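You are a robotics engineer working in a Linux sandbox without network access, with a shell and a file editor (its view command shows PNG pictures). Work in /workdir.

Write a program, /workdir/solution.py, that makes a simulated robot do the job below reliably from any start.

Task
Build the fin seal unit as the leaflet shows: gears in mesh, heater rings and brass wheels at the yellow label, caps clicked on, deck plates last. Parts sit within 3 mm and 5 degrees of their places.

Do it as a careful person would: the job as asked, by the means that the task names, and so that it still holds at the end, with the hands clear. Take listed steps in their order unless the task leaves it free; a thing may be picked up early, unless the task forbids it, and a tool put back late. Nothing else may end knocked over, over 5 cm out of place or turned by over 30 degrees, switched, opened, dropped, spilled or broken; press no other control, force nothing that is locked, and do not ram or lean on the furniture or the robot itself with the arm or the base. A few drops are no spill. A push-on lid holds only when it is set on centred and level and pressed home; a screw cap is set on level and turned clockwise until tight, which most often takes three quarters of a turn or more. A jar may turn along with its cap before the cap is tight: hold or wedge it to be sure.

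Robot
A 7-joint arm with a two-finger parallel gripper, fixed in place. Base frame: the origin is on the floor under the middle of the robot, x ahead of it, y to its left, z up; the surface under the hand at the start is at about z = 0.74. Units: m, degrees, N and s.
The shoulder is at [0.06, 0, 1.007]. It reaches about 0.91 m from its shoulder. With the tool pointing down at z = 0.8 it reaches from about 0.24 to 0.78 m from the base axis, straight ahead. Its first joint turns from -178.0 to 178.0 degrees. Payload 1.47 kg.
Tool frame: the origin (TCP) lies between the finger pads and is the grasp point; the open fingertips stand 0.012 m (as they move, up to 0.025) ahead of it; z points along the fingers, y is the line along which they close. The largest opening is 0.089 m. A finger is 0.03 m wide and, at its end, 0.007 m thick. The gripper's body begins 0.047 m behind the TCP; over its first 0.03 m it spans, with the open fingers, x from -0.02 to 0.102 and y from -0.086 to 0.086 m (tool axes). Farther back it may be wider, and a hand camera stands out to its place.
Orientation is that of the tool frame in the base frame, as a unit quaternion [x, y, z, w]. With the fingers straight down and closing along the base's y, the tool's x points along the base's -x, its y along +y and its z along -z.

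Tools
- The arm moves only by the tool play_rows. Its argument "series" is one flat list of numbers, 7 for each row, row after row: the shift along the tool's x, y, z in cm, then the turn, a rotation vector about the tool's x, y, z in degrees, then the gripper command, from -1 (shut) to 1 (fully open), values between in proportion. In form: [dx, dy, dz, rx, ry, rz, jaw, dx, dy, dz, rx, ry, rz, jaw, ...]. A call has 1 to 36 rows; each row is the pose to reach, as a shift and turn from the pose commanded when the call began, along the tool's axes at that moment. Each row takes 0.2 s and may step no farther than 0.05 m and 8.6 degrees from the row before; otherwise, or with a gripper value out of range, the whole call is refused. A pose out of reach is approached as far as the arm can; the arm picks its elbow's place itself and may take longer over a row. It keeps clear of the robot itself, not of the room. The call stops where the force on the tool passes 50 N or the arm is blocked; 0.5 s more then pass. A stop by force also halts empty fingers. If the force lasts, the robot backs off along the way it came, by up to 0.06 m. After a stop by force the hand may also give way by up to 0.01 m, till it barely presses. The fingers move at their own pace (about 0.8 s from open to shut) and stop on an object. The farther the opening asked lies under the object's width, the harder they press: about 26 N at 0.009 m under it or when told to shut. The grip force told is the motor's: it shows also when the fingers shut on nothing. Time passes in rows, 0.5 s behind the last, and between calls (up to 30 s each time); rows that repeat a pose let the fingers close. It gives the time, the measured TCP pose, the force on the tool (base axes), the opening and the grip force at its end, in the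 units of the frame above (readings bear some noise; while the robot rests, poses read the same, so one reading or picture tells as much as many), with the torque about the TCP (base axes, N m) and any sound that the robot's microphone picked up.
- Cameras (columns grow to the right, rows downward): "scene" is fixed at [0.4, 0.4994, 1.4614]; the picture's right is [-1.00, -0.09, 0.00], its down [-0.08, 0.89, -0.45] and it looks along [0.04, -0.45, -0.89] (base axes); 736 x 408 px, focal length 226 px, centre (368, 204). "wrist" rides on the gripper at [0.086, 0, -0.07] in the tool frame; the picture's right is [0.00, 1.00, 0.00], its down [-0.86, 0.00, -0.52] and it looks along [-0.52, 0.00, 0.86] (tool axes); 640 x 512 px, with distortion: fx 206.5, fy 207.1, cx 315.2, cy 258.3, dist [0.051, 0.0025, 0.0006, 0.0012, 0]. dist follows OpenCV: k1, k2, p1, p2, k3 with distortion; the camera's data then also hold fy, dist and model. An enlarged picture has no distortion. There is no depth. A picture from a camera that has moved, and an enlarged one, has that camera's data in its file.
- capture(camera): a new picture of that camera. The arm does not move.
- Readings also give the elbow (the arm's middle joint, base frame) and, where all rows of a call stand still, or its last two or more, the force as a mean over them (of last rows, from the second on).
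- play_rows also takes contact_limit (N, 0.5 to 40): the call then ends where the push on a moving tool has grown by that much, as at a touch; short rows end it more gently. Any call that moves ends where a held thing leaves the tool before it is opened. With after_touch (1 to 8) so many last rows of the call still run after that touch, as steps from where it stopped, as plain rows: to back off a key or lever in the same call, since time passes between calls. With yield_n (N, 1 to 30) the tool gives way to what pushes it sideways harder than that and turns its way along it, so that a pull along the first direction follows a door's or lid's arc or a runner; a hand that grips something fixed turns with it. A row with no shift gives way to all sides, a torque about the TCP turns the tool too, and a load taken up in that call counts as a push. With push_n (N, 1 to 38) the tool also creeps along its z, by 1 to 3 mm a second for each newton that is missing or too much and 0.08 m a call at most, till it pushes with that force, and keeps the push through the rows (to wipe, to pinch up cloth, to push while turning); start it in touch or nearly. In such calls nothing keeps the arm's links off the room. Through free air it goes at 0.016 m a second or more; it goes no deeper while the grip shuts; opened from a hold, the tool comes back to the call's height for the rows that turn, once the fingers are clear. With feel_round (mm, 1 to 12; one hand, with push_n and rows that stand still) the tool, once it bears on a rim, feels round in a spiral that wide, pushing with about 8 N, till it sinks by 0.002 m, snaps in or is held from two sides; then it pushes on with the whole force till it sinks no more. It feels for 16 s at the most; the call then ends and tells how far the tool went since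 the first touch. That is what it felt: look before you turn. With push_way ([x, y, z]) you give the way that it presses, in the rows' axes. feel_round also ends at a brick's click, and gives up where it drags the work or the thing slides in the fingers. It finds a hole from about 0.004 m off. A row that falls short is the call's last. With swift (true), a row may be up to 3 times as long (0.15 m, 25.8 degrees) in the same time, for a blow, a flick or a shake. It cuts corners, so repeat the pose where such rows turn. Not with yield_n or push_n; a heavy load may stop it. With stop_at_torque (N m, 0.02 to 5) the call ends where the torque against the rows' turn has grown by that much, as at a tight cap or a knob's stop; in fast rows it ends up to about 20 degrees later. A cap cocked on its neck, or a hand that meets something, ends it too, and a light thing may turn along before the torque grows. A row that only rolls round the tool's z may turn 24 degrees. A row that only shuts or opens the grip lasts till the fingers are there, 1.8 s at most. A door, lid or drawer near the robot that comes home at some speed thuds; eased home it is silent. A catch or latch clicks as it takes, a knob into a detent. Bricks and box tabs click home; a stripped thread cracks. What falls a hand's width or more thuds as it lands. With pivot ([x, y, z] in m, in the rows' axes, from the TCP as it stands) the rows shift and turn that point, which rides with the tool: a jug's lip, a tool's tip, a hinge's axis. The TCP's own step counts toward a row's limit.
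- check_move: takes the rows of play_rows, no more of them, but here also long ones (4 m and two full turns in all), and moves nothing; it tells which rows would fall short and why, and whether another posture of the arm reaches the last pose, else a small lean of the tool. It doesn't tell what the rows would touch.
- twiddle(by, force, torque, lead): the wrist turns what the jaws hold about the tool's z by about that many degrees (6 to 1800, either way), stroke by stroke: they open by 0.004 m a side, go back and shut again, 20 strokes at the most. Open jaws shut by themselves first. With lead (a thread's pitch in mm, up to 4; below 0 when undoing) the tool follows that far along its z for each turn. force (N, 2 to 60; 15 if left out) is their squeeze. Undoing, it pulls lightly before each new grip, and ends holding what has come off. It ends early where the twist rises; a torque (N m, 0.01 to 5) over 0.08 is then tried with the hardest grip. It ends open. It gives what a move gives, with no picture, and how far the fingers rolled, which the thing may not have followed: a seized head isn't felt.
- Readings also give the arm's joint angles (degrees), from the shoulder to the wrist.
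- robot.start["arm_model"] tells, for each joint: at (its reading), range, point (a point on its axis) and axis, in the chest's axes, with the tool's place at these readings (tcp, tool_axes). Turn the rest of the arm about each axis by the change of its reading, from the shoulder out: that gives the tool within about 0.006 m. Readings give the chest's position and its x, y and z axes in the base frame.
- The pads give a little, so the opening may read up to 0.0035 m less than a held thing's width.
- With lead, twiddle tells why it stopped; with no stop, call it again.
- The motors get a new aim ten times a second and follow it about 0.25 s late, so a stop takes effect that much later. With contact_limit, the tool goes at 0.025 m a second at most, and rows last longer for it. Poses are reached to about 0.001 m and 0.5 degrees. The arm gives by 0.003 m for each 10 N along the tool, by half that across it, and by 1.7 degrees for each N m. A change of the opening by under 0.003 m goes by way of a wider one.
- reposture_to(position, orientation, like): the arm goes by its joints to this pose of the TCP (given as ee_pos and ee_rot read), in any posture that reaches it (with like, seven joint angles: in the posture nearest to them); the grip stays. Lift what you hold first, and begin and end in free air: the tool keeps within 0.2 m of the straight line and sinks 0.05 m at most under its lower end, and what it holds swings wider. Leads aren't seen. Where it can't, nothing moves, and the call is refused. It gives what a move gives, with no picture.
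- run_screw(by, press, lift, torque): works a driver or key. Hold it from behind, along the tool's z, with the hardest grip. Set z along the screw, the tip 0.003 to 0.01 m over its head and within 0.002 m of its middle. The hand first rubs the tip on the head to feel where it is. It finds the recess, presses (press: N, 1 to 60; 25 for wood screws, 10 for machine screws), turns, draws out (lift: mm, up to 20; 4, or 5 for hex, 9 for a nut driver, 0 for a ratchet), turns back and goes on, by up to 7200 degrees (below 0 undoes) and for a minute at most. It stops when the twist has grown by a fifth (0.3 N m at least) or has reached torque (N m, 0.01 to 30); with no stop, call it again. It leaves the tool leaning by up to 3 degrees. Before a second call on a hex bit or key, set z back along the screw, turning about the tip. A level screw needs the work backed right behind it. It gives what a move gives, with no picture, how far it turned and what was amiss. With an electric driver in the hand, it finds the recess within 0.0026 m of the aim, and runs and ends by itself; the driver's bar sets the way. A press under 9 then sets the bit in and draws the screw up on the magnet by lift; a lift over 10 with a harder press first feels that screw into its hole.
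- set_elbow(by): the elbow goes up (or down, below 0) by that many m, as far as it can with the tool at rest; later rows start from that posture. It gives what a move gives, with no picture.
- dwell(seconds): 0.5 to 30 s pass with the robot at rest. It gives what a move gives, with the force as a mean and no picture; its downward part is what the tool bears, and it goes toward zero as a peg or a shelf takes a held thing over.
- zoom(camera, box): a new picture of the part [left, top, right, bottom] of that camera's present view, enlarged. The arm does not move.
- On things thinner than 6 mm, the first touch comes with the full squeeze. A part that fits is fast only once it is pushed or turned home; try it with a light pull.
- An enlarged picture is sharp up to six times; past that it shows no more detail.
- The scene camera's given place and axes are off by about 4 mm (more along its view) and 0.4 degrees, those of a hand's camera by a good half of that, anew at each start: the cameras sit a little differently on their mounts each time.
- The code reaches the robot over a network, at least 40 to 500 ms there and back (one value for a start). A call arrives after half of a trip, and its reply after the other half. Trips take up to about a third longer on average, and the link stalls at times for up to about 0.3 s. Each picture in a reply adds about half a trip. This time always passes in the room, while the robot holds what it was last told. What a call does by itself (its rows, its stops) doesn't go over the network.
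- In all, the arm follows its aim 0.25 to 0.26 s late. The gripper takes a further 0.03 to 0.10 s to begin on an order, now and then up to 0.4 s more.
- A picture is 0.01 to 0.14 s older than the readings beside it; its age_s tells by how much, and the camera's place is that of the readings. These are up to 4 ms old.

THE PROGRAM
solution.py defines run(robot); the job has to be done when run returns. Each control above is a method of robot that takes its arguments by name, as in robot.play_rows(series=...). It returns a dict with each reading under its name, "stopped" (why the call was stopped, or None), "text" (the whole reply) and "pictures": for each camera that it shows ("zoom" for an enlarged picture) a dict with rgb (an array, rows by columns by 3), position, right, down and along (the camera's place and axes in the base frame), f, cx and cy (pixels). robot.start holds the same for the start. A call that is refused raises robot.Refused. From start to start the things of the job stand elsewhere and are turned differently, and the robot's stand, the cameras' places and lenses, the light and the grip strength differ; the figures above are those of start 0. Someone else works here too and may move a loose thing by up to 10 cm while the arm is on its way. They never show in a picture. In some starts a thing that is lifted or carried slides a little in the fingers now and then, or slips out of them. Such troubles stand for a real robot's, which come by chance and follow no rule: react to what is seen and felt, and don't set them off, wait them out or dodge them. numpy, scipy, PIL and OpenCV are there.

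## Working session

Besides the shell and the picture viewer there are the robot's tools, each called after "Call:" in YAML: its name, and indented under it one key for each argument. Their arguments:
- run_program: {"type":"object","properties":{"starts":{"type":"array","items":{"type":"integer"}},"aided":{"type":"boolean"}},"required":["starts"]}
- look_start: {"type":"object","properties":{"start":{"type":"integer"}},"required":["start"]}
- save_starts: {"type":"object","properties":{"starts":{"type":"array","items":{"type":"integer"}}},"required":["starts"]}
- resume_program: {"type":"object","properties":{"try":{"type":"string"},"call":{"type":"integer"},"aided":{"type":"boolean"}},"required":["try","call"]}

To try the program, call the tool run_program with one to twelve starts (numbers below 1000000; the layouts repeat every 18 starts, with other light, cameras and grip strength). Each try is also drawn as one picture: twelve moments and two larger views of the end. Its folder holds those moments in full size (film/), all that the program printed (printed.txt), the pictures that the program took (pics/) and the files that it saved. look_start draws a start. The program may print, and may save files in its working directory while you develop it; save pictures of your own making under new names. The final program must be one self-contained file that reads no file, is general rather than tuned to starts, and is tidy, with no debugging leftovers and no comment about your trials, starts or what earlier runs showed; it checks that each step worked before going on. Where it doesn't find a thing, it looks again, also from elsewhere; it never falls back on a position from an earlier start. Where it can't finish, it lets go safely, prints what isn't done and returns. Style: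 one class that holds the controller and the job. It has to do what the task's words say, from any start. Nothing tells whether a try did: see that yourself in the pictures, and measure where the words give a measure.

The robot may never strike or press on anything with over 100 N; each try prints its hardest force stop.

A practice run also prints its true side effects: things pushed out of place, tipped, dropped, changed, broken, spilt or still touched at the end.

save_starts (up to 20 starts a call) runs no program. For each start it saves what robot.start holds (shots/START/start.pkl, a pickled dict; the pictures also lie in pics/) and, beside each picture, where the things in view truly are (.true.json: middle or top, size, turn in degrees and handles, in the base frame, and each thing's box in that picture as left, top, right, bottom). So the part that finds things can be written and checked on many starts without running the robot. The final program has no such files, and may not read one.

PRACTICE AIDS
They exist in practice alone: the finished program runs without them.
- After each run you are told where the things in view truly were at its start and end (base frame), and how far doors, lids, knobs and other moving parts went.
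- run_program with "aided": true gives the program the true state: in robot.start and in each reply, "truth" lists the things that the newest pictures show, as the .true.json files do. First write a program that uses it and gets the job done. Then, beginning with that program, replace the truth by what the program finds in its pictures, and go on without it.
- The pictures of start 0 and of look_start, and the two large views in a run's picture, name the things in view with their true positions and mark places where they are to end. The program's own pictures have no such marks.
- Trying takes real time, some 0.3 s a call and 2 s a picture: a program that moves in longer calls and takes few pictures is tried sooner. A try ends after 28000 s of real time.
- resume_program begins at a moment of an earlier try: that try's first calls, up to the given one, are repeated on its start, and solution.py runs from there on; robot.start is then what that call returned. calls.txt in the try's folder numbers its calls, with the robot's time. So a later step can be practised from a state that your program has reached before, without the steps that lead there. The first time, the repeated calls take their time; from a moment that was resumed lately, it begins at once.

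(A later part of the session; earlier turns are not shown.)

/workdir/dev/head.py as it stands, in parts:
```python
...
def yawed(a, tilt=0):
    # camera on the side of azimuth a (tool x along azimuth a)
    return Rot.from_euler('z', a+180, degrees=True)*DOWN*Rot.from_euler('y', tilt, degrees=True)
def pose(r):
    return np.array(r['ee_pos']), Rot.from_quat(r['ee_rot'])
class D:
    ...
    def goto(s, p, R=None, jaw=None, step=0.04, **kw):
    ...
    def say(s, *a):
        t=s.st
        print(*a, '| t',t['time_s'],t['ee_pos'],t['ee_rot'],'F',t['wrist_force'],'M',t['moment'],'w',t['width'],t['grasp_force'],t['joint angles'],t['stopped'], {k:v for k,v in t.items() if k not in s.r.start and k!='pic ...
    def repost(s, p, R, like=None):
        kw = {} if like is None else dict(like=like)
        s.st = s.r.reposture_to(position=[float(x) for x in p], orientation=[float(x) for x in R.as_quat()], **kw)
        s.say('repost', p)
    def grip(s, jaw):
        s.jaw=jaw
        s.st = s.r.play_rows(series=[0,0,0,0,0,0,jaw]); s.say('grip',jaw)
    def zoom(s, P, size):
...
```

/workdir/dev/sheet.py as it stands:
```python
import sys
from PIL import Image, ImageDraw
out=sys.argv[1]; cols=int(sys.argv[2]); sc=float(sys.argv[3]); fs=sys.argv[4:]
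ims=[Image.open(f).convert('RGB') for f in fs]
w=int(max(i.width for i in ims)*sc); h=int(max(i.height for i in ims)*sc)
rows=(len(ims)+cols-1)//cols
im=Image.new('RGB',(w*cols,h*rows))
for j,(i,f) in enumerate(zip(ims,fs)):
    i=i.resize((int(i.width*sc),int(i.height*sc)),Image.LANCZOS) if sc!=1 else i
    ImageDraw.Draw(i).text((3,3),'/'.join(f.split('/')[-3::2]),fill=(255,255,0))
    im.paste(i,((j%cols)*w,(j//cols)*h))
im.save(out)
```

View /workdir/pics/a.png

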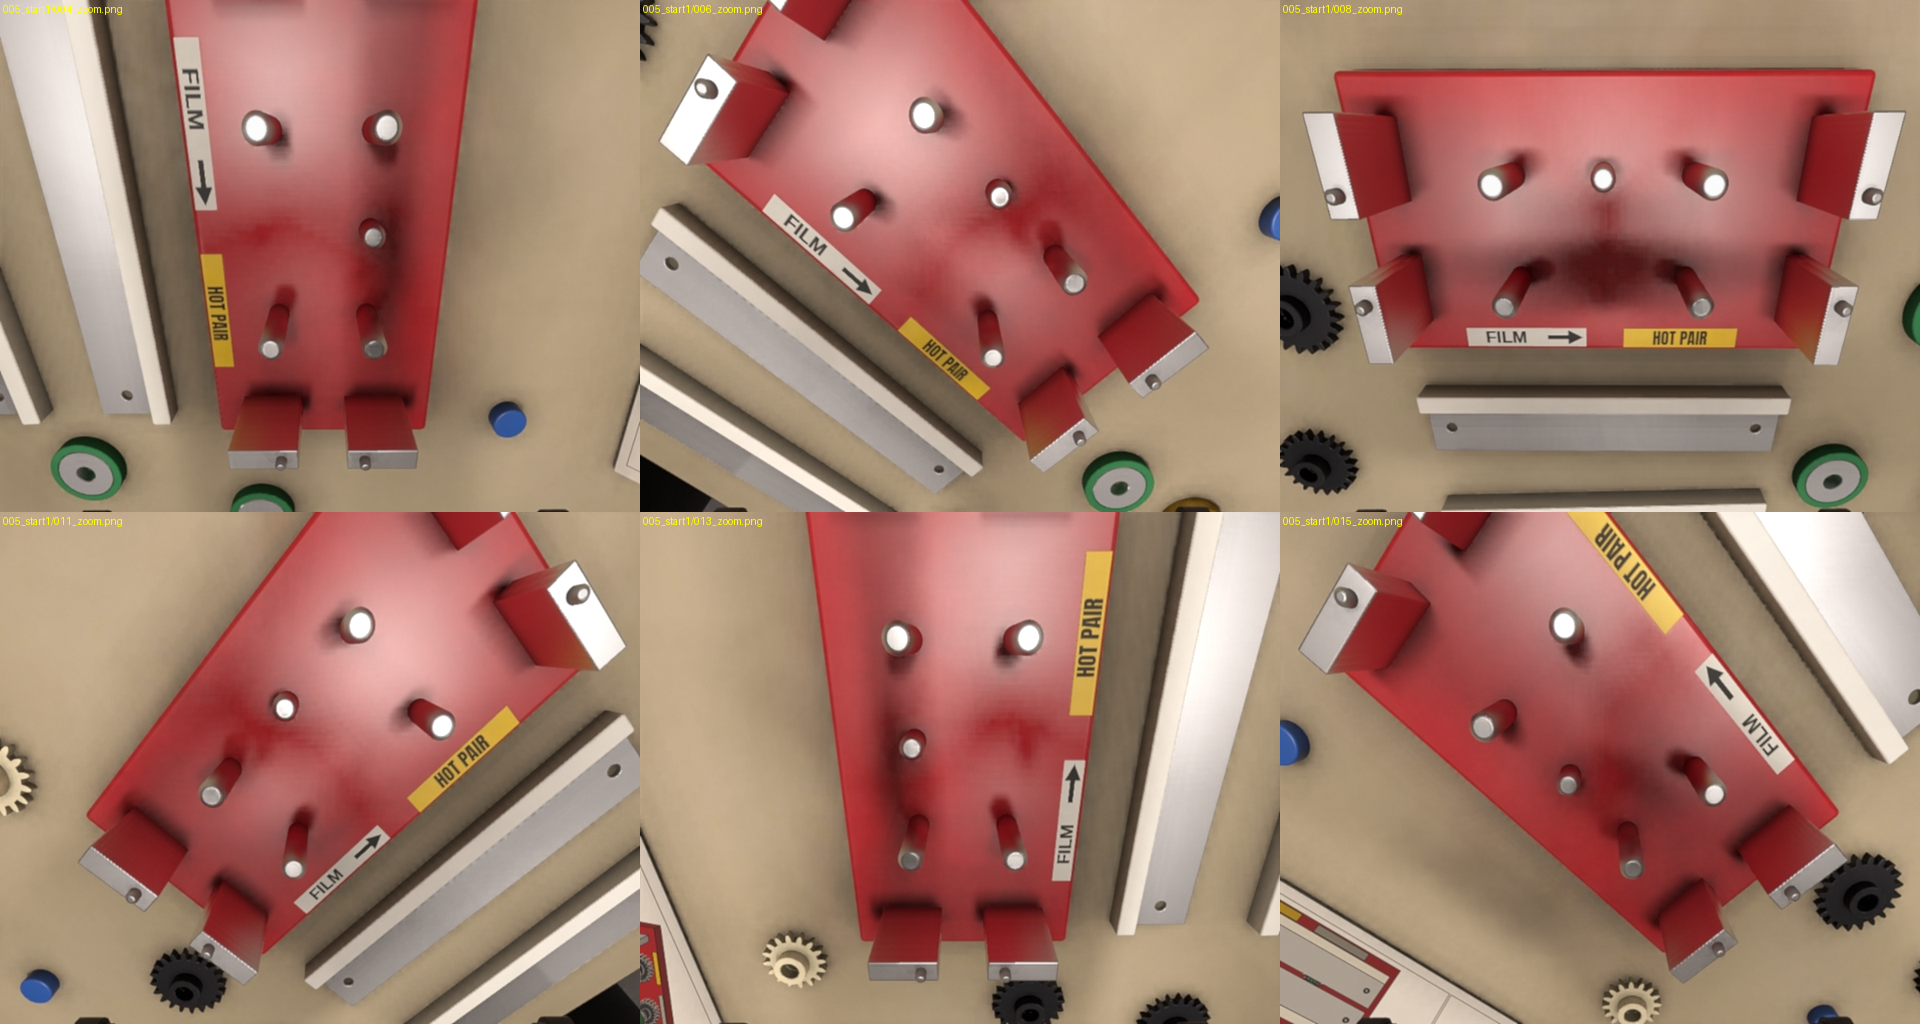

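View /workdir/pics/b.png

```text
The path /workdir/pics/b.png does not exist. Please provide a valid path.
```

View /workdir/pics/c.png

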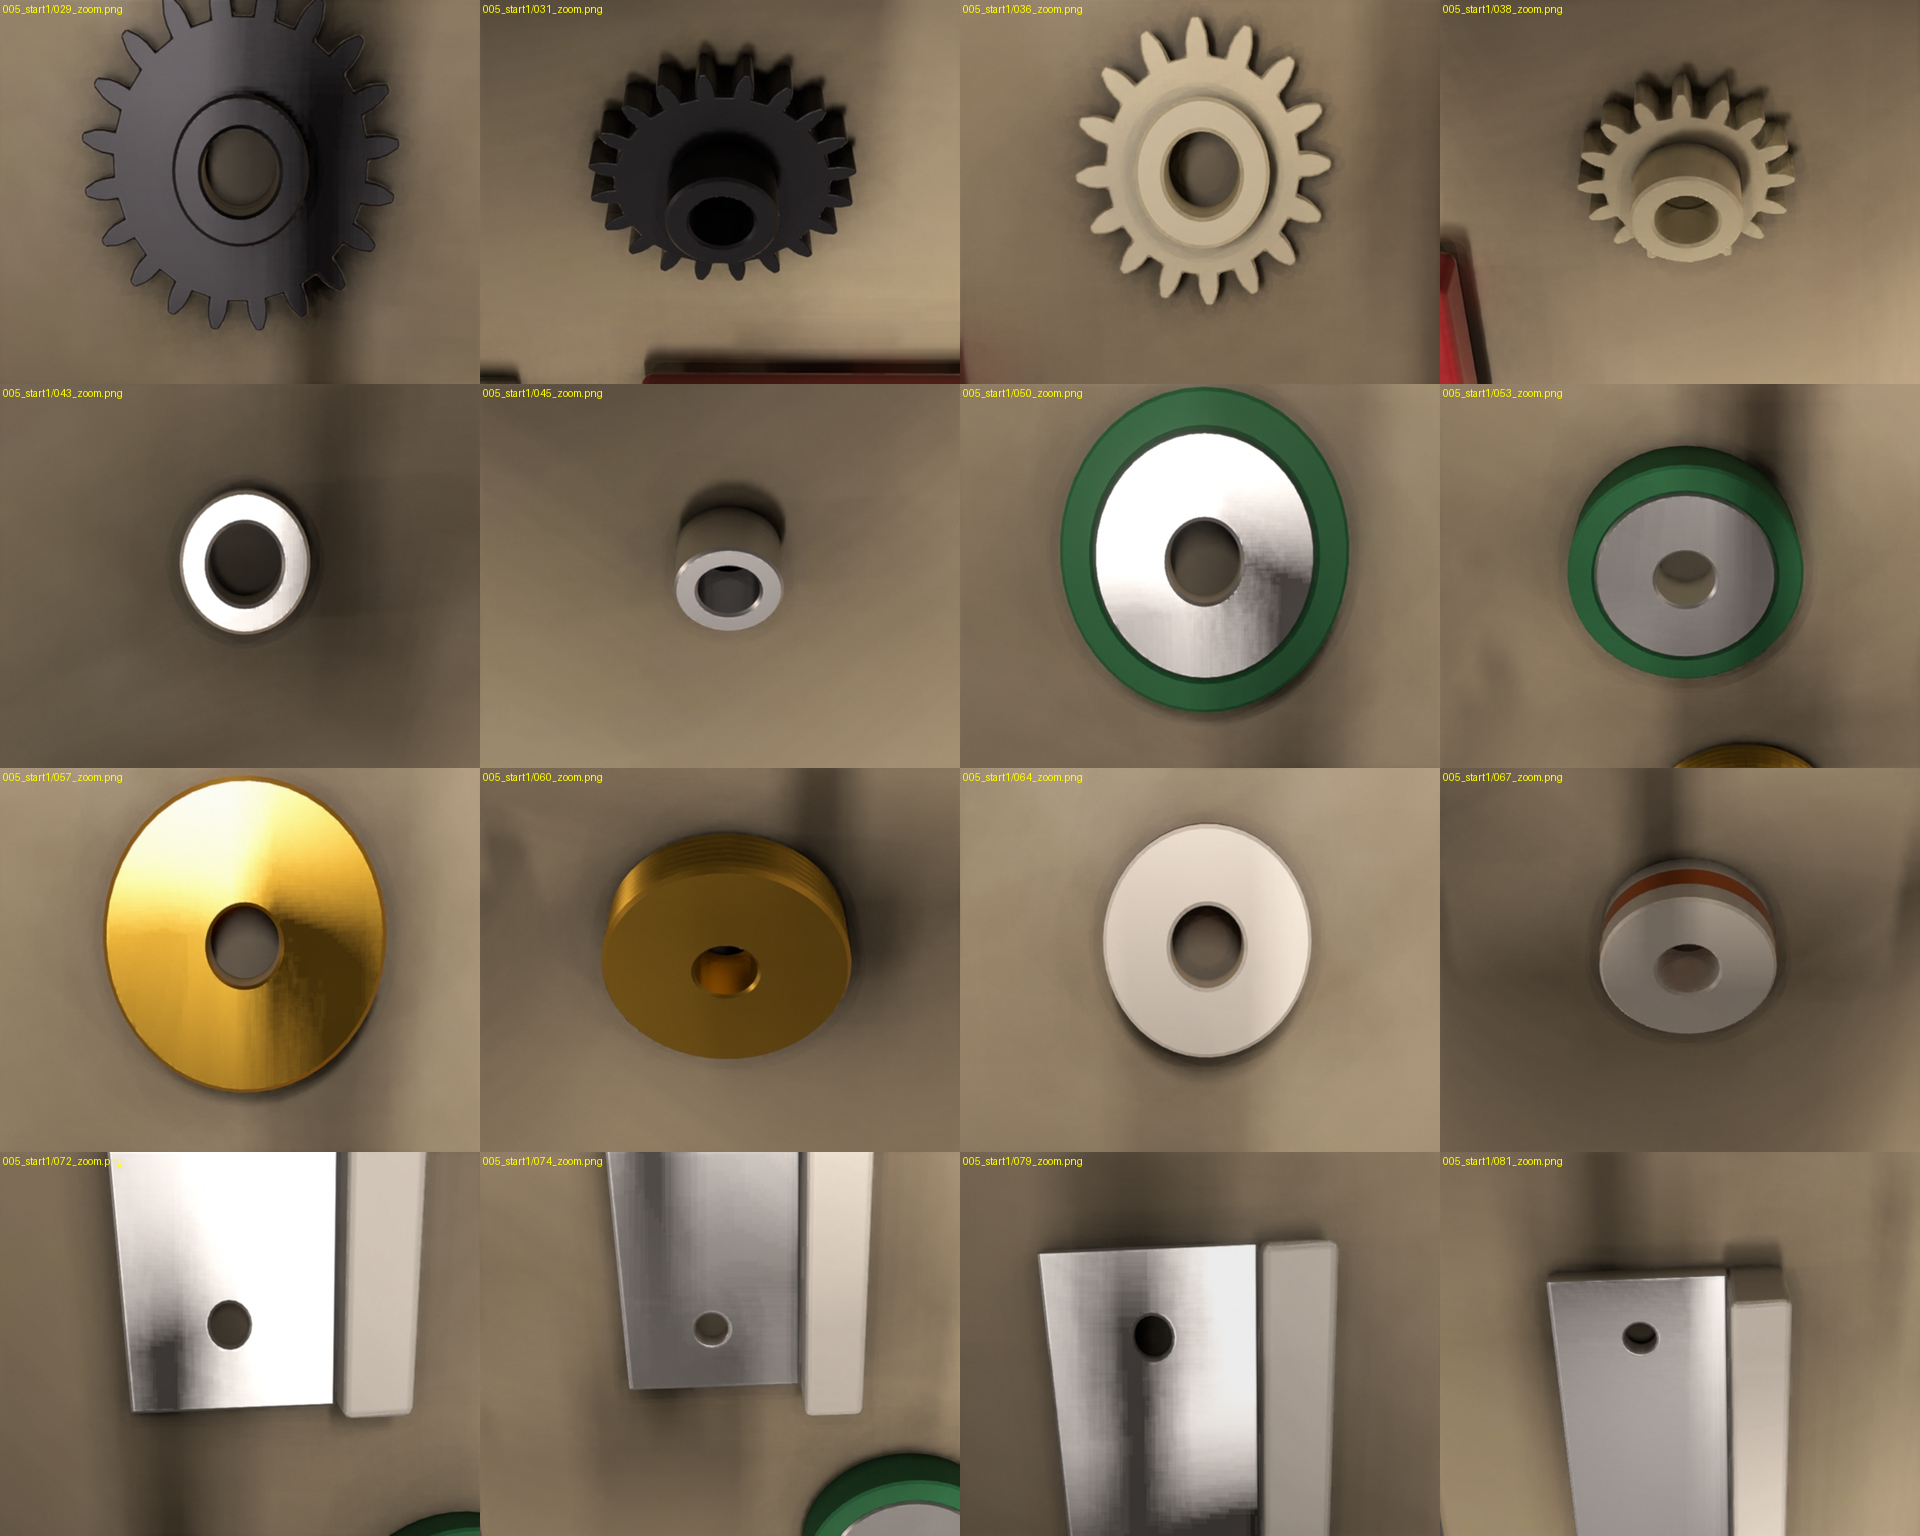

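```bash
cd /workdir; F=(runs/005_start1/pics/*zoom.png); python3 dev/sheet.py pics/b.png 3 1 ${F[@]:6:5} runs/005_start1/pics/024_wrist.png; cat runs/005_start1/pics/008_zoom.json; cat runs/005_start1/calls.txt | head -30
```

```text
{"position": [0.645, -0.0513, 1.032], "right": [0.0027, -1.0, -0.0064], "down": [-0.8566, -0.0056, 0.5159], "along": [-0.516, 0.0041, -0.8566], "f": 486.8, "cx": 321.0, "cy": 426.0, "age_s": 0.016}1 5.6 s reposture_to
2 6.7 s play_rows
3 6.7 s zoom
4 8.5 s play_rows
5 8.6 s zoom
6 10.4 s play_rows
7 10.4 s zoom
8 12.2 s play_rows
9 12.2 s zoom
10 14.3 s play_rows
11 14.3 s zoom
12 16.1 s play_rows
13 16.2 s zoom
14 18.0 s play_rows
15 20.9 s play_rows
16 21.0 s zoom
17 21.1 s zoom
18 21.1 s zoom
19 21.2 s zoom
20 21.3 s zoom
21 21.4 s capture
22 24.4 s play_rows
23 26.0 s play_rows
24 27.1 s play_rows
25 27.2 s zoom
26 28.4 s play_rows
27 28.4 s zoom
28 29.6 s play_rows
29 31.2 s play_rows
30 32.4 s play_rows
```

View /workdir/pics/b.png

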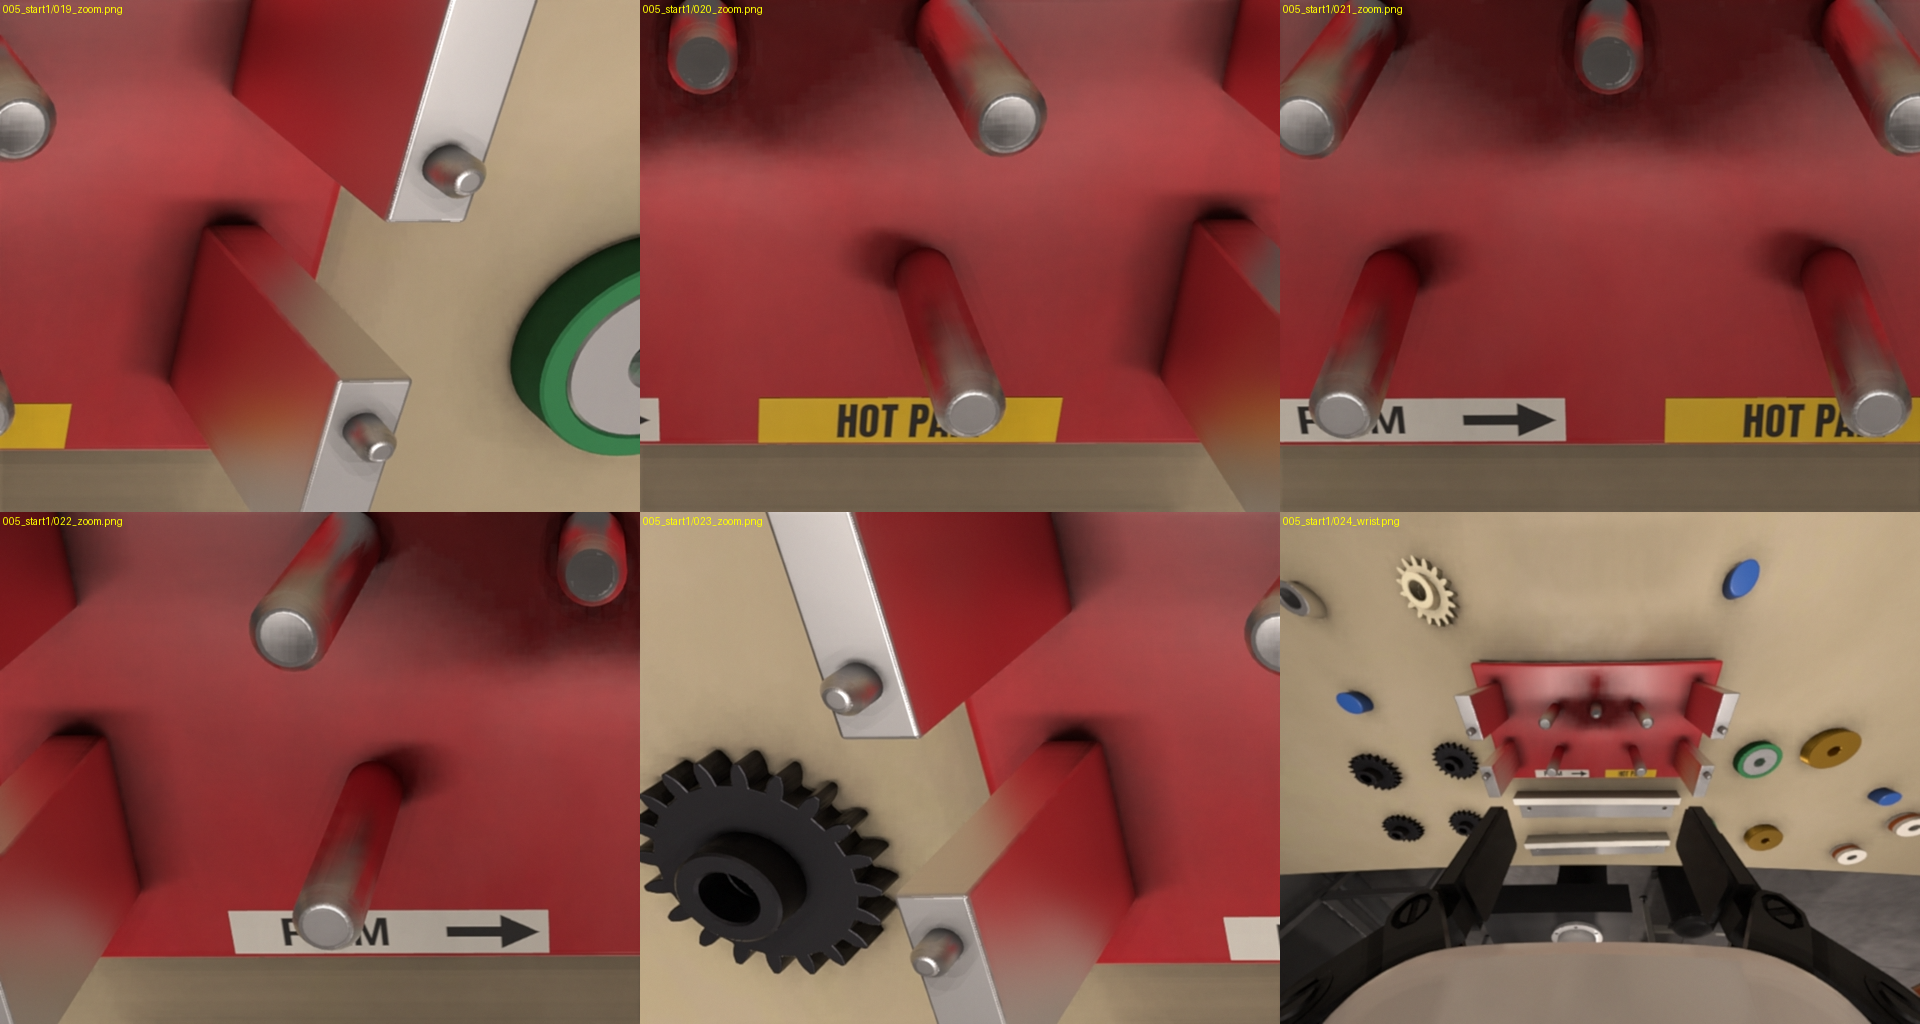

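```bash
cd /workdir; cat > dev/util.py <<'EOF'
import json, numpy as np, cv2
from PIL import Image
def load(path):
    j=json.load(open(path.replace('.png','.json')))
    d={k:(np.array(v) if isinstance(v,list) else v) for k,v in j.items()}
    d['rgb']=np.array(Image.open(path).convert('RGB'))
    return d
def ray(p,u,v):
    d=p['right']*(u-p['cx'])/p['f']+p['down']*(v-p['cy'])/p['f']+p['along']
    return d/np.linalg.norm(d)
def tri(obs):
    A=np.zeros((3,3)); b=np.zeros(3)
    for p,u,v in obs:
        d=ray(p,u,v); M=np.eye(3)-np.outer(d,d); A+=M; b+=M@p['position']
    X=np.linalg.solve(A,b)
    return X,[round(1000*np.linalg.norm(np.cross(X-p['position'],ray(p,u,v))),2) for p,u,v in obs]
EOF
cat > dev/t1.py <<'EOF'
import sys; sys.path.insert(0,'dev')
from util import *
from scipy.optimize import least_squares
from scipy.spatial.transform import Rotation as Rot
P={k:load(f'runs/005_start1/pics/{k:03d}_zoom.png') for k in (4,6,8,11,13,15)}
obs={
'A':{8:(211,184),4:(386,127),13:(269,348),6:(284,115),11:(211,283),15:(351,355)},
'B':{8:(434,185),4:(374,349),13:(257,126),6:(434,283),11:(358,113),15:(204,214)},
'I':{8:(323,178),4:(373,236),13:(271,235),6:(360,196),11:(284,195),15:(288,269)},
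'C':{8:(223,306),4:(256,128),13:(375,348),6:(203,216),11:(293,357),15:(434,282)},
'D':{8:(422,307),4:(270,349),13:(388,125),6:(352,357),11:(442,214),15:(283,114)},
'pinA':{8:(54,198),13:(280,464),11:(131,385)},
'pinB':{8:(593,198),4:(364,464),6:(514,384)},
'pinC':{8:(82,309),13:(366,464),11:(206,440),6:(63,88)},
'pinD':{8:(564,309),4:(281,464),6:(439,440),11:(581,82)},
'cornA':{8:(55,72),13:(221,428),11:(87,305)},
'cornB':{8:(595,71),4:(425,428),6:(559,300)},
'f1':{8:(186,328),4:(198,37),6:(136,194)},'f2':{8:(306,328),4:(217,209),6:(240,288)},'f3':{8:(306,346),4:(196,210),6:(227,303)},'f4':{8:(189,346),4:(173,38),6:(122,211)},
'h1':{8:(343,329),4:(221,254),6:(271,316)},'h2':{8:(456,329),4:(234,366),6:(349,386)},'h3':{8:(452,347),4:(215,366),6:(335,399)},'h4':{8:(343,347),4:(201,254),6:(258,331)},
'pA1':{8:(23,112),13:(228,468),11:(79,349)},'pA2':{8:(55,112),13:(229,451),11:(91,336)},'pA3':{8:(78,219),13:(300,451),11:(157,385)},'pA4':{8:(49,219),13:(299,468),11:(145,399)},
}
names=list(obs)
X0=np.array([tri([(P[k],*uv) for k,uv in obs[n].items()])[0] for n in names])
def res(x):
    dR=Rot.from_rotvec(x[:3]).as_matrix(); dt=x[3:6]; X=x[6:].reshape(-1,3); r=[]
    for n,Xi in zip(names,X):
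        for k,uv in obs[n].items():
            p=P[k]; R=np.array([p['right'],p['down'],p['along']])
            c=dR@(R@(Xi-p['position'])-dt)
            r+= [p['f']*c[0]/c[2]+p['cx']-uv[0]-0.5, p['f']*c[1]/c[2]+p['cy']-uv[1]-0.5]
    return np.r_[r, x[:3]/0.004*0.6, x[3:6]/0.0025*0.6]
s=least_squares(res,np.r_[np.zeros(6),X0.ravel()],loss='soft_l1',x_scale=1e-3)
print(np.degrees(s.x[:3]),s.x[3:6]*1000,np.std(s.fun),np.abs(s.fun).max())
for n,X in zip(names,s.x[6:].reshape(-1,3)):
    print(n, np.round([-(X[1]+0.05)*1000,(X[0]-0.6)*1000,(X[2]-0.74)*1000],1))
EOF
python3 dev/t1.py
```

```text
[-0.04095415  0.28774045  0.14818232] [0.90202084 0.19874461 0.51900458] 0.6247161287439381 2.349695248308535
A [-46.8  25.7  62.9]
B [47.2 25.8 63.4]
I [ 0.3 25.8 26.8]
C [-46.7 -26.6  63.4]
D [ 47.4 -26.2  64.1]
pinA [-106.8   22.1   79.3]
pinB [108.3  22.6  77.6]
pinC [-108.7  -24.2   76. ]
pinD [109.5 -23.3  75.9]
cornA [-128.2   68.8    7. ]
cornB [128.4  69.9   6.5]
f1 [-82.6 -57.5   8. ]
f2 [-10.2 -57.6   5.7]
f3 [-10.1 -68.2   9.1]
f4 [-82.2 -68.7   9.4]
h1 [ 12.8 -57.1   8.4]
h2 [ 80.6 -56.4   9. ]
h3 [ 79.6 -67.8  11.3]
h4 [ 13.  -68.4   9.9]
pA1 [-112.9   51.    74.1]
pA2 [-101.8   50.4   73.7]
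pA3 [-104.5   12.5   69.1]
pA4 [-117.2   12.5   67.6]
```

```bash
cd /workdir; cat > dev/fit.py <<'EOF'
import sys; sys.path.insert(0,'dev')
from util import *
from scipy.optimize import least_squares
from scipy.spatial.transform import Rotation as Rot
def proj(p,cal,X):
    R=np.array([p['right'],p['down'],p['along']]); U,_,V=np.linalg.svd(R); R=U@V
    c=((X-p['position'])@R.T-cal[3:6])@Rot.from_rotvec(cal[:3]).as_matrix().T
    f=p['f']*(1+(cal[6] if len(cal)>6 else 0))
    return np.c_[f*c[:,0]/c[:,2]+p['cx']-0.5, f*c[:,1]/c[:,2]+p['cy']-0.5]
def circle(c,r,n=24):
    a=np.arange(n)*2*np.pi/n
    return np.c_[c[0]+r*np.cos(a),c[1]+r*np.sin(a),np.full(n,c[2])], np.c_[-np.sin(a),np.cos(a),np.zeros(n)]
def seg(a,b,n):
    a=np.array(a,float);b=np.array(b,float);t=(np.arange(n)+0.7)/(n+0.4)
    return a+np.outer(t,b-a), np.tile((b-a)/np.linalg.norm(b-a),(n,1))
def rect(u0,u1,v0,v1,z,nu,nv):
    return [seg((u0,v0,z),(u1,v0,z),nu),seg((u1,v0,z),(u1,v1,z),nv),seg((u1,v1,z),(u0,v1,z),nu),seg((u0,v1,z),(u0,v0,z),nv)]
def search(p,uv,nrm,L):
    if 'img' not in p: p['img']=cv2.GaussianBlur(p['rgb'].astype(np.float32),(0,0),0.8)
    t=np.arange(-L-1,L+1.01,0.5); tan=np.c_[-nrm[:,1],nrm[:,0]]
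    prof=0
    for s in (-1.5,0,1.5):
        q=uv[:,None,:]+t[None,:,None]*nrm[:,None,:]+s*tan[:,None,:]
        prof=prof+cv2.remap(p['img'],q[...,0].astype(np.float32),q[...,1].astype(np.float32),cv2.INTER_LINEAR,borderMode=cv2.BORDER_REPLICATE)/3
    g=np.linalg.norm(prof[:,2:]-prof[:,:-2],axis=2); tt=t[1:-1]
    pk=(g[:,1:-1]>=g[:,2:])&(g[:,1:-1]>g[:,:-2])
    sc=g[:,1:-1]*pk*np.exp(-0.5*(tt[1:-1]/(0.7*L))**2)
    k=sc.argmax(1)+1; i=np.arange(len(k))
    a,b,c=g[i,k-1],g[i,k],g[i,k+1]
    d=tt[k]+0.5*0.5*(a-c)/np.minimum(a-2*b+c,-1e-6)
    h,w=p['rgb'].shape[:2]
    ok=(sc.max(1)>4)&(uv[:,0]>L)&(uv[:,0]<w-L)&(uv[:,1]>L)&(uv[:,1]<h-L)
    return uv+d[:,None]*nrm, ok
def draw(p,uv,ok=None,name=None,sc=1):
    im=cv2.resize(p['rgb'],None,fx=sc,fy=sc,interpolation=cv2.INTER_CUBIC)
    for i,(u,v) in enumerate(uv):
        if abs(u)<5000 and abs(v)<5000: cv2.circle(im,(int(round((u+.5)*sc-.5)),int(round((v+.5)*sc-.5))),1,(0,255,0) if ok is None or ok[i] else (0,0,255),-1)
    if name: Image.fromarray(im).save(name)
    return im
def fit(pics,model,x0,cal0,prior,calprior,Ls=(8,5,3,3,2,2)):
    x=np.r_[cal0,x0]; nc=len(cal0); xp=x.copy(); pr=np.r_[calprior,prior]
    for L in Ls:
        X,T=model(x[nc:]); M=[]
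        for p in pics:
            uv=proj(p,x[:nc],X); t=proj(p,x[:nc],X+1e-4*T)-uv; t/=np.linalg.norm(t,axis=1)[:,None]
            n=np.c_[-t[:,1],t[:,0]]
            q,ok=search(p,uv,n,max(2,L*p['f']/500)); M.append((q,n,ok))
        def res(z):
            z=xp+z*pr
            X,_=model(z[nc:])
            return np.concatenate([((proj(p,z[:nc],X)-q)*n).sum(1)[ok]*(500/p['f'])**0.5 for p,(q,n,ok) in zip(pics,M)]+[(z-xp)/pr*0.5])
        s=least_squares(res,(x-xp)/pr,loss='cauchy',f_scale=0.5,max_nfev=15); x=xp+s.x*pr
    print('n',len(s.fun),'med',np.median(np.abs(s.fun)))
    return x[:nc],x[nc:],M
EOF
cat > dev/t2.py <<'EOF'
from fit import *
import glob
pics=[load(f'runs/005_start1/pics/{k:03d}_zoom.png') for k in (4,6,8,11,13,15,19,20,21,22,23)]
G=dict(x=600,y=-50,z=740,yaw=-90*17.4533,L=125,W=68,H=12,su=46,sv=25.5,sz=66,sr=4,iz=31,pu=106,pv=22.5,pz=87,pr=1.5,q0=100,q1=112,q2=12,q3=50,qz=75,f0=-80,f1=-10,h0=12,h1=78,l0=-67,l1=-56)
pri=dict(z=0.01)
keys=list(G)
def model(x):
    g=dict(zip(keys,x)); globals().update({'_'+k:v for k,v in g.items()})
    parts=rect(-_L,_L,-_W,_W,_H,30,16)+rect(_f0,_f1,_l0,_l1,_H,14,4)+rect(_h0,_h1,_l0,_l1,_H,14,4)+[circle((0,_sv,_iz),_sr)]
    for a in (-1,1):
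        for b in (-1,1):
            parts+=[circle((a*_su,b*_sv,_sz),_sr),circle((a*_pu,b*_pv,_pz),_pr,10)]+rect(a*_q0,a*_q1,b*_q2,b*_q3,_qz,4,10)
    X=np.vstack([p[0] for p in parts]);T=np.vstack([p[1] for p in parts])
    R=Rot.from_euler('z',_yaw/1000).as_matrix()
    return (X@R.T+[_x,_y,_z])/1000,T@R.T
cal,x,M=fit(pics,model,np.array([G[k] for k in keys],float),np.array([0,0.005,0.0025,0.001,0,0,0]),np.array([pri.get(k,10) for k in keys]),np.array([.004]*3+[.003]*3+[1e-6]),Ls=(12,12,8,8,5,3,3,2,2))
print(np.degrees(cal[:3]),cal[3:]*1000); print({k:round(float(v),2) for k,v in zip(keys,x)})
X,_=model(x)
ims=[draw(p,proj(p,cal,X),m[2]) for p,m in zip(pics,M)]
Image.fromarray(np.vstack([np.hstack(ims[0:3]),np.hstack(ims[3:6]),np.hstack([ims[6],ims[7],ims[10]])])).save('pics/a.png')
EOF
time python3 dev/t2.py
```

```text
n 2792 med 0.2960740396624375
[ 0.0420979   0.30774235 -0.13565944] [ 5.86943458e-01  7.43340291e-01  2.88671882e+00 -1.06463222e-06]
{'x': 599.59, 'y': -50.34, 'z': 740.0, 'yaw': -1571.86, 'L': 123.57, 'W': 67.03, 'H': 17.36, 'su': 44.8, 'sv': 24.83, 'sz': 72.43, 'sr': 4.02, 'iz': 38.46, 'pu': 103.64, 'pv': 21.92, 'pz': 86.79, 'pr': 1.49, 'q0': 98.09, 'q1': 109.2, 'q2': 13.61, 'q3': 49.27, 'qz': 79.93, 'f0': -80.03, 'f1': -9.9, 'h0': 12.0, 'h1': 78.01, 'l0': -65.84, 'l1': -54.5}
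real	0m15.934s
user	0m21.920s
sys	0m1.108s
```

View /workdir/pics/a.png

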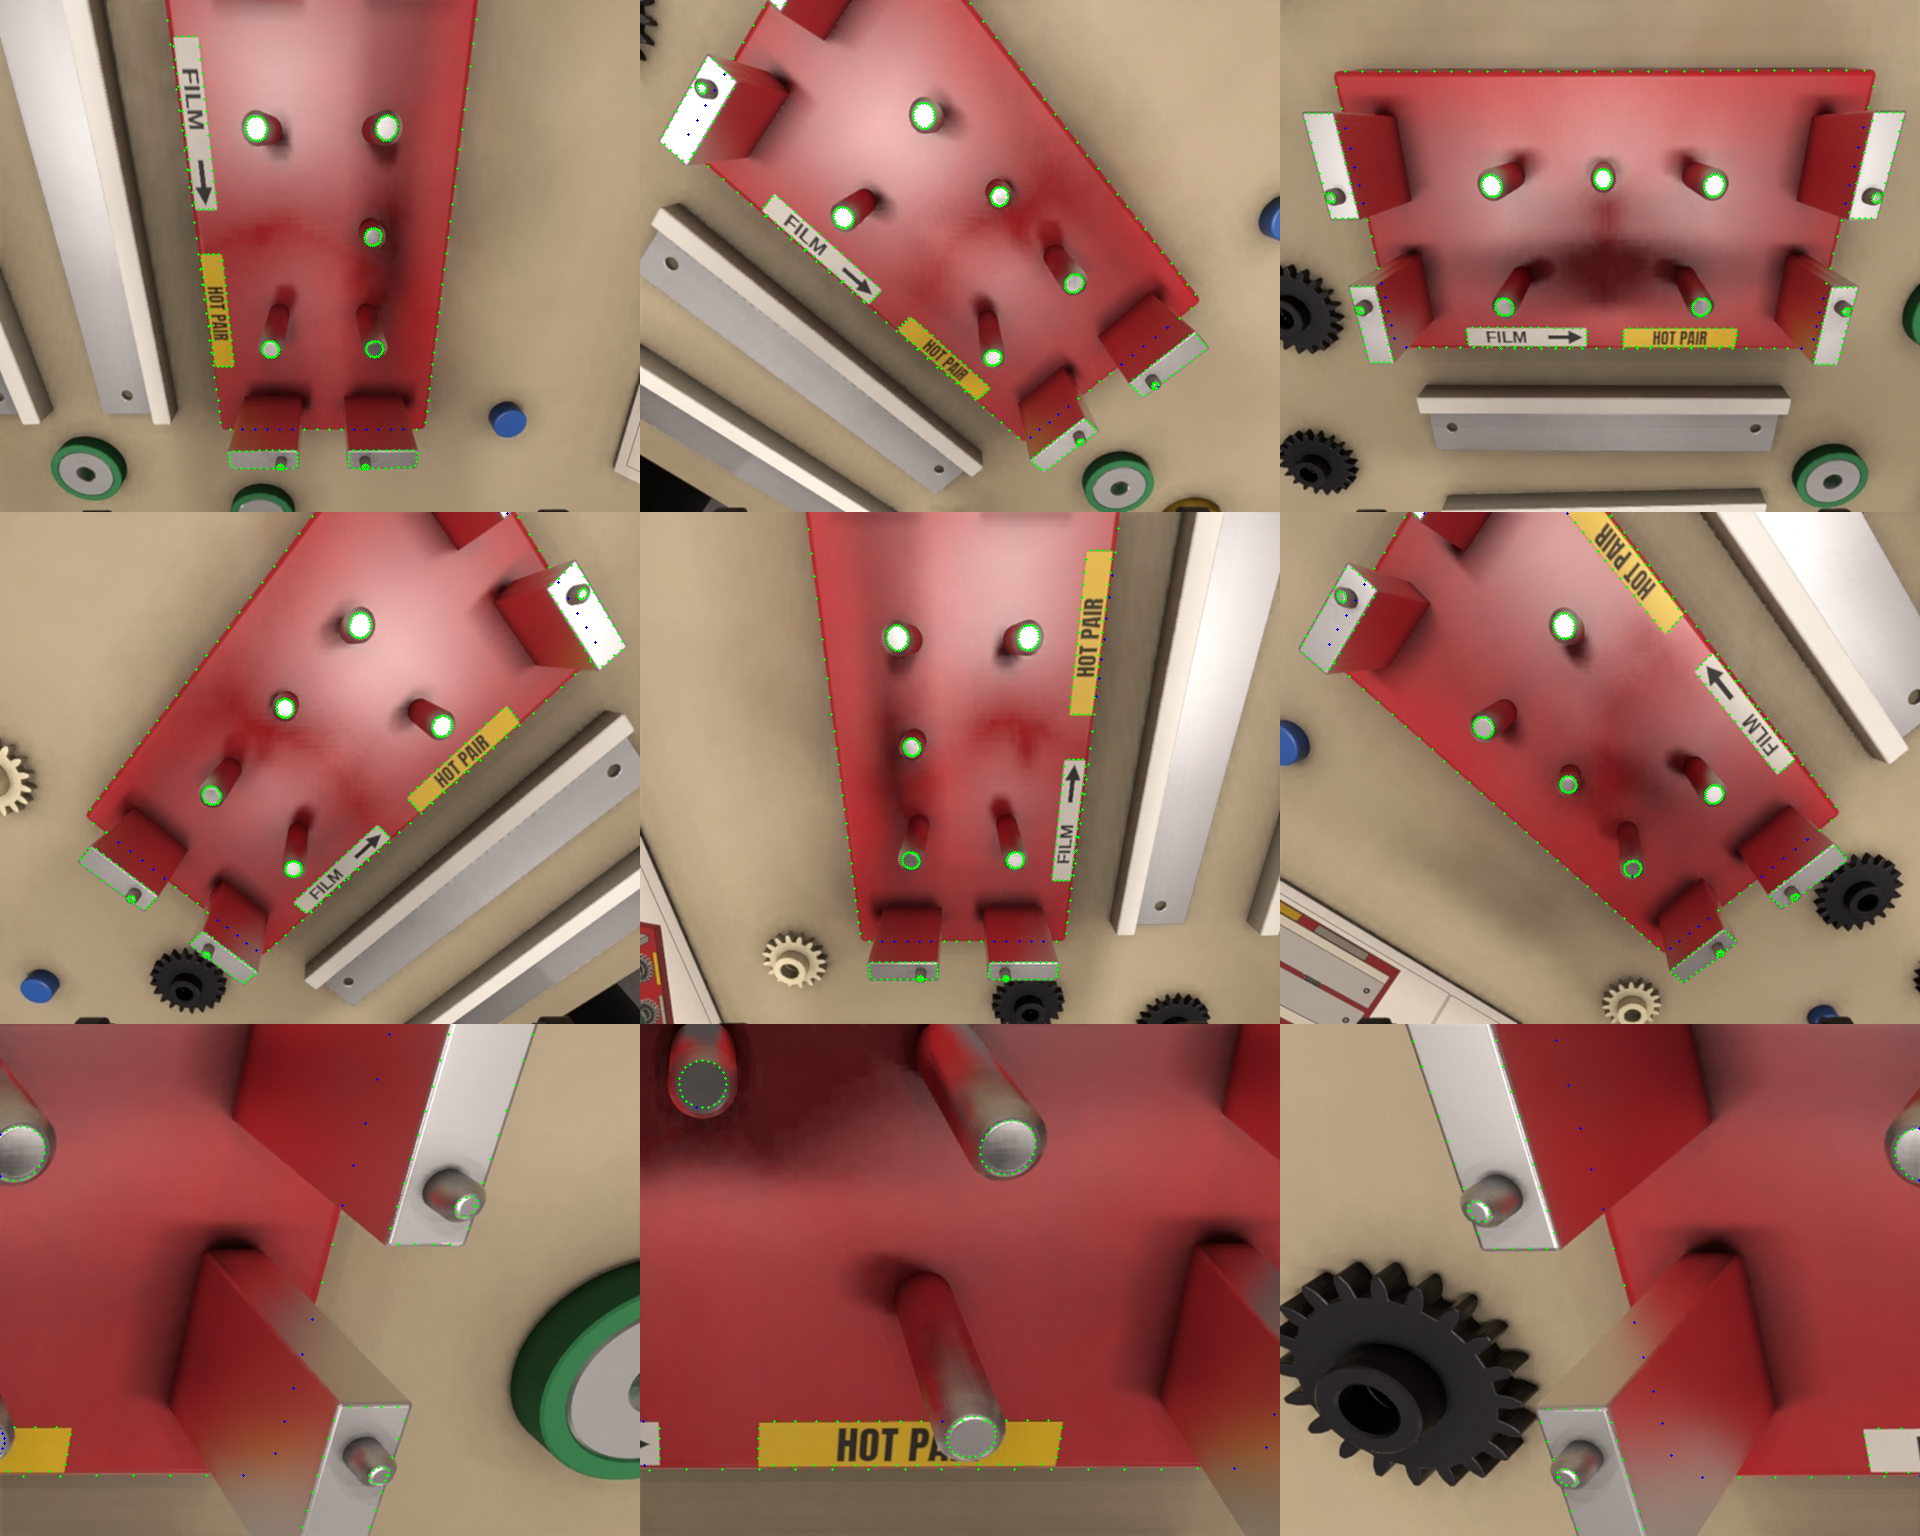

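```bash
cd /workdir; cat dev/head.py > solution.py; cat >> solution.py <<'EOF'
def run(robot):
    d=D(robot)
    B=np.array([0.60,-0.05,0.80])
    d.repost([0.55,-0.05,1.0], yawed(90), like=[-6,0,0,110,0,70,-96])
    for a,dx,dy,z,tilt in ((90,0,-0.12,0.98,0),(90,-0.08,0.0,0.96,0),(90,0.08,0.0,0.93,0),(0,-0.12,0,0.93,0),(0,0,0.09,0.95,0),(0,0,-0.09,1.02,0),(0,-0.12,0,0.95,25),(-90,0,0.12,0.96,20),(-90,0.0,0.0,0.96,-15),(-90,-0.08,0.0,1.04,0),(-160,0,0,0.94,0)):
        d.goto([B[0]+dx,B[1]+dy,z], yawed(a,tilt))
        d.zoom(B,0.24)
    d.goto([0.6,-0.05,0.95],yawed(-90),jaw=-1)
    for nm,xy,z in (('shaft',(0.6-0.0253,-0.05+0.0455),0.81),('post',(0.6-0.042,-0.05+0.105),0.82),('idler',(0.6+0.0253,-0.05),0.78),('plate',(0.6-0.045,-0.05),0.755),('table',(0.62,0.33),0.74)):
        d.goto([*xy,0.9],yawed(-90)); d.goto([*xy,z+0.025+0.012],yawed(-90)); d.goto([*xy,z+0.025+0.008],yawed(-90))
        print(nm)
        d.goto([*xy,z+0.025-0.012],yawed(-90),step=0.001,contact_limit=4)
        print(d.st['text'])
        d.st=robot.dwell(seconds=1); d.say('dwell')
        d.goto([*xy,0.9],yawed(-90))
    # pick a gear by its hub
    P=np.array([0.535,0.242,0.75])
    d.goto([P[0],P[1],0.86],yawed(-90),jaw=0)
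    d.goto([P[0],P[1],0.79],yawed(-90))
    d.goto([P[0],P[1],0.7755],yawed(-90),step=0.004,contact_limit=5)
    d.zoom(P,0.06)
    d.grip(-1)
    print(d.st['text'])
    d.zoom(P,0.06)
    d.goto([P[0],P[1],0.86],yawed(-90))
    d.zoom(P+[0,0,0.085],0.06)
    robot.capture(camera='wrist')
    d.st=robot.dwell(seconds=2); d.say('dwell')
    d.goto([0.5,0.25,1.1],yawed(90))
    robot.capture(camera='scene')
    robot.zoom(camera='scene',box=[150,200,400,400])
    for x,y in ((0.70,-0.05),(0.76,-0.05),(0.77,-0.05),(0.78,-0.05),(0.79,-0.05)):
      for z in (0.78,0.86,0.9):
        p,R=pose(d.st)
        print(x,y,z,robot.check_move(series=[float(v) for v in R.inv().apply(np.array([x,y,z])-p)*100]+[0,0,0,-1])['text'])
EOF
```

```text
(no output)
```

Call:
run_program:
  starts: [1]

```text
start 1: the program ran to its end; ended at 91 s after 82 calls; force stops 0; side effects: fin gear is still touched; picture: runs/006_start1/film.png
truly, at the start (base frame, m): fin seal base middle [0.6, -0.05, 0.783], turned -90.0 degrees; steel gear middle [0.439, 0.155, 0.749], turned -126.0 degrees; plain spacer middle [0.558, 0.366, 0.747], turned 157.0 degrees; green pulling wheel middle [0.431, -0.213, 0.746], turned 178.0 degrees; steel gear middle [0.432, 0.255, 0.749], turned -91.0 degrees; plain spacer middle [0.708, 0.202, 0.747], turned -45.0 degrees; green pulling wheel middle [0.553, -0.255, 0.746], turned -165.0 degrees; steel gear middle [0.552, 0.135, 0.749], turned 80.0 degrees; heater ring middle [0.381, -0.454, 0.747], turned 171.0 degrees; brass sealing wheel middle [0.412, -0.317, 0.746], turned -90.0 degrees; steel gear middle [0.535, 0.242, 0.749], turned -169.0 degrees; heater ring middle [0.448, -0.491, 0.747], turned -88.0 degrees; brass sealing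 wheel middle [0.567, -0.331, 0.746], turned -107.0 degrees; nylon idler gear middle [0.718, 0.096, 0.749], turned 115.0 degrees; deck plate middle [0.387, -0.05, 0.75], turned -88.0 degrees; deck plate middle [0.476, -0.05, 0.75], turned -90.0 degrees
truly, at the end (base frame, m): fin seal base middle [0.6, -0.05, 0.783], turned -90.0 degrees; steel gear middle [0.439, 0.155, 0.749], turned -126.0 degrees; plain spacer middle [0.558, 0.366, 0.747], turned 157.0 degrees; green pulling wheel middle [0.431, -0.213, 0.746], turned 178.0 degrees; steel gear middle [0.432, 0.255, 0.749], turned -91.0 degrees; plain spacer middle [0.708, 0.202, 0.747], turned -45.0 degrees; green pulling wheel middle [0.553, -0.255, 0.746], turned -165.0 degrees; steel gear middle [0.552, 0.135, 0.749], turned 80.0 degrees; heater ring middle [0.381, -0.454, 0.747], turned 171.0 degrees; brass sealing wheel middle [0.412, -0.317, 0.746], turned -90.0 degrees; steel gear middle [0.501, 0.248, 1.074], turned 11.0 degrees; heater ring middle [0.448, -0.491, 0.747], turned -88.0 degrees; brass sealing wheel middle [0.567, -0.331, 0.746], turned -107.0 degrees; nylon idler gear middle [0.718, 0.096, 0.749], turned 115.0 degrees; deck plate middle [0.387, -0.05, 0.75], turned -88.0 degrees; deck plate middle [0.476, -0.05, 0.75], turned -90.0 degrees
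t axes: [[1.0, 0.0, 0.0], [0.0, 1.0, 0.0], [0.0, 0.0, 1.0]]
zoom [253, 250, 376, 348] 5.23 times; it has an f, cx and cy of its own
goto [np.float64(0.535), np.float64(0.242), 0.86] | t 82.2 [0.5343, 0.2419, 0.8604] [0.709, -0.705, -0.002, -0.002] F [0.2, 0.2, -1.6] M [0.0, 0.03, -0.02] w 0.0219 27.4 [-19.4, 28.6, 52.0, 110.1, -27.3, 54.5, 135.3] None {"joints allow a turn about the tool's z of": [50.0, -330.0]}
zoom [252, 248, 375, 346] 5.23 times; it has an f, cx and cy of its own
dwell | t 84.9 [0.5346, 0.242, 0.8606] [0.709, -0.705, -0.001, -0.002] F [0.2, -0.3, -1.9] M [0.0, -0.01, -0.02] w 0.0219 27.7 [-19.4, 28.6, 52.0, 110.1, -27.4, 54.4, 135.3] None {'mean force': [0.03, -0.02, -1.24]}
goto [0.5, 0.25, 1.1] | t 90.1 [0.5009, 0.2492, 1.0996] [0.708, 0.706, -0.001, -0.002] F [0.1, -0.7, -1.6] M [0.03, -0.03, -0.03] w 0.0219 28.1 [-35.5, 40.1, 97.6, 84.9, -39.9, 98.8, -32.8] None {"joints allow a turn about the tool's z of": [230.0, -150.0]}
0.7 -0.05 0.78 every row is in reach
0.7 -0.05 0.86 every row is in reach
0.7 -0.05 0.9 every row is in reach
0.76 -0.05 0.78 every row is in reach
0.76 -0.05 0.86 every row is in reach
0.76 -0.05 0.9 every row is in reach
0.77 -0.05 0.78 every row is in reach
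0.77 -0.05 0.86 every row is in reach
0.77 -0.05 0.9 every row is in reach
0.78 -0.05 0.78 every row is in reach
0.78 -0.05 0.86 would fall short: row 1 (row 1: the arm is stretched; short by 0.012 m and 0.0 degrees; no clear posture reaches the last pose from here; it does with the tool turned by [0.0, -15.0, 0.0] degrees about the base axes)
0.78 -0.05 0.9 would fall short: row 1 (row 1: the arm is stretched; short by 0.024 m and 0.0 degrees; no clear posture reaches the last pose from here; it does with the tool turned by [0.0, -15.0, 0.0] degrees about the base axes)
0.79 -0.05 0.78 would fall short: row 1 (row 1: the arm is stretched; short by 0.017 m and 0.0 degrees; no clear posture reaches the last pose from here; it does with the tool turned by [0.0, -15.0, 0.0] degrees about the base axes)
0.79 -0.05 0.86 would fall short: row 1 (row 1: the arm is stretched; short by 0.029 m and 0.0 degrees; no clear posture reaches the last pose from here; it does with the tool turned by [0.0, -15.0, 0.0] degrees about the base axes)
0.79 -0.05 0.9 would fall short: row 1 (row 1: the arm is stretched; short by 0.042 m and 0.0 degrees; no clear posture reaches the last pose from here; it does with the tool turned by [21.0, -21.0, 0.0] degrees about the base axes)
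```

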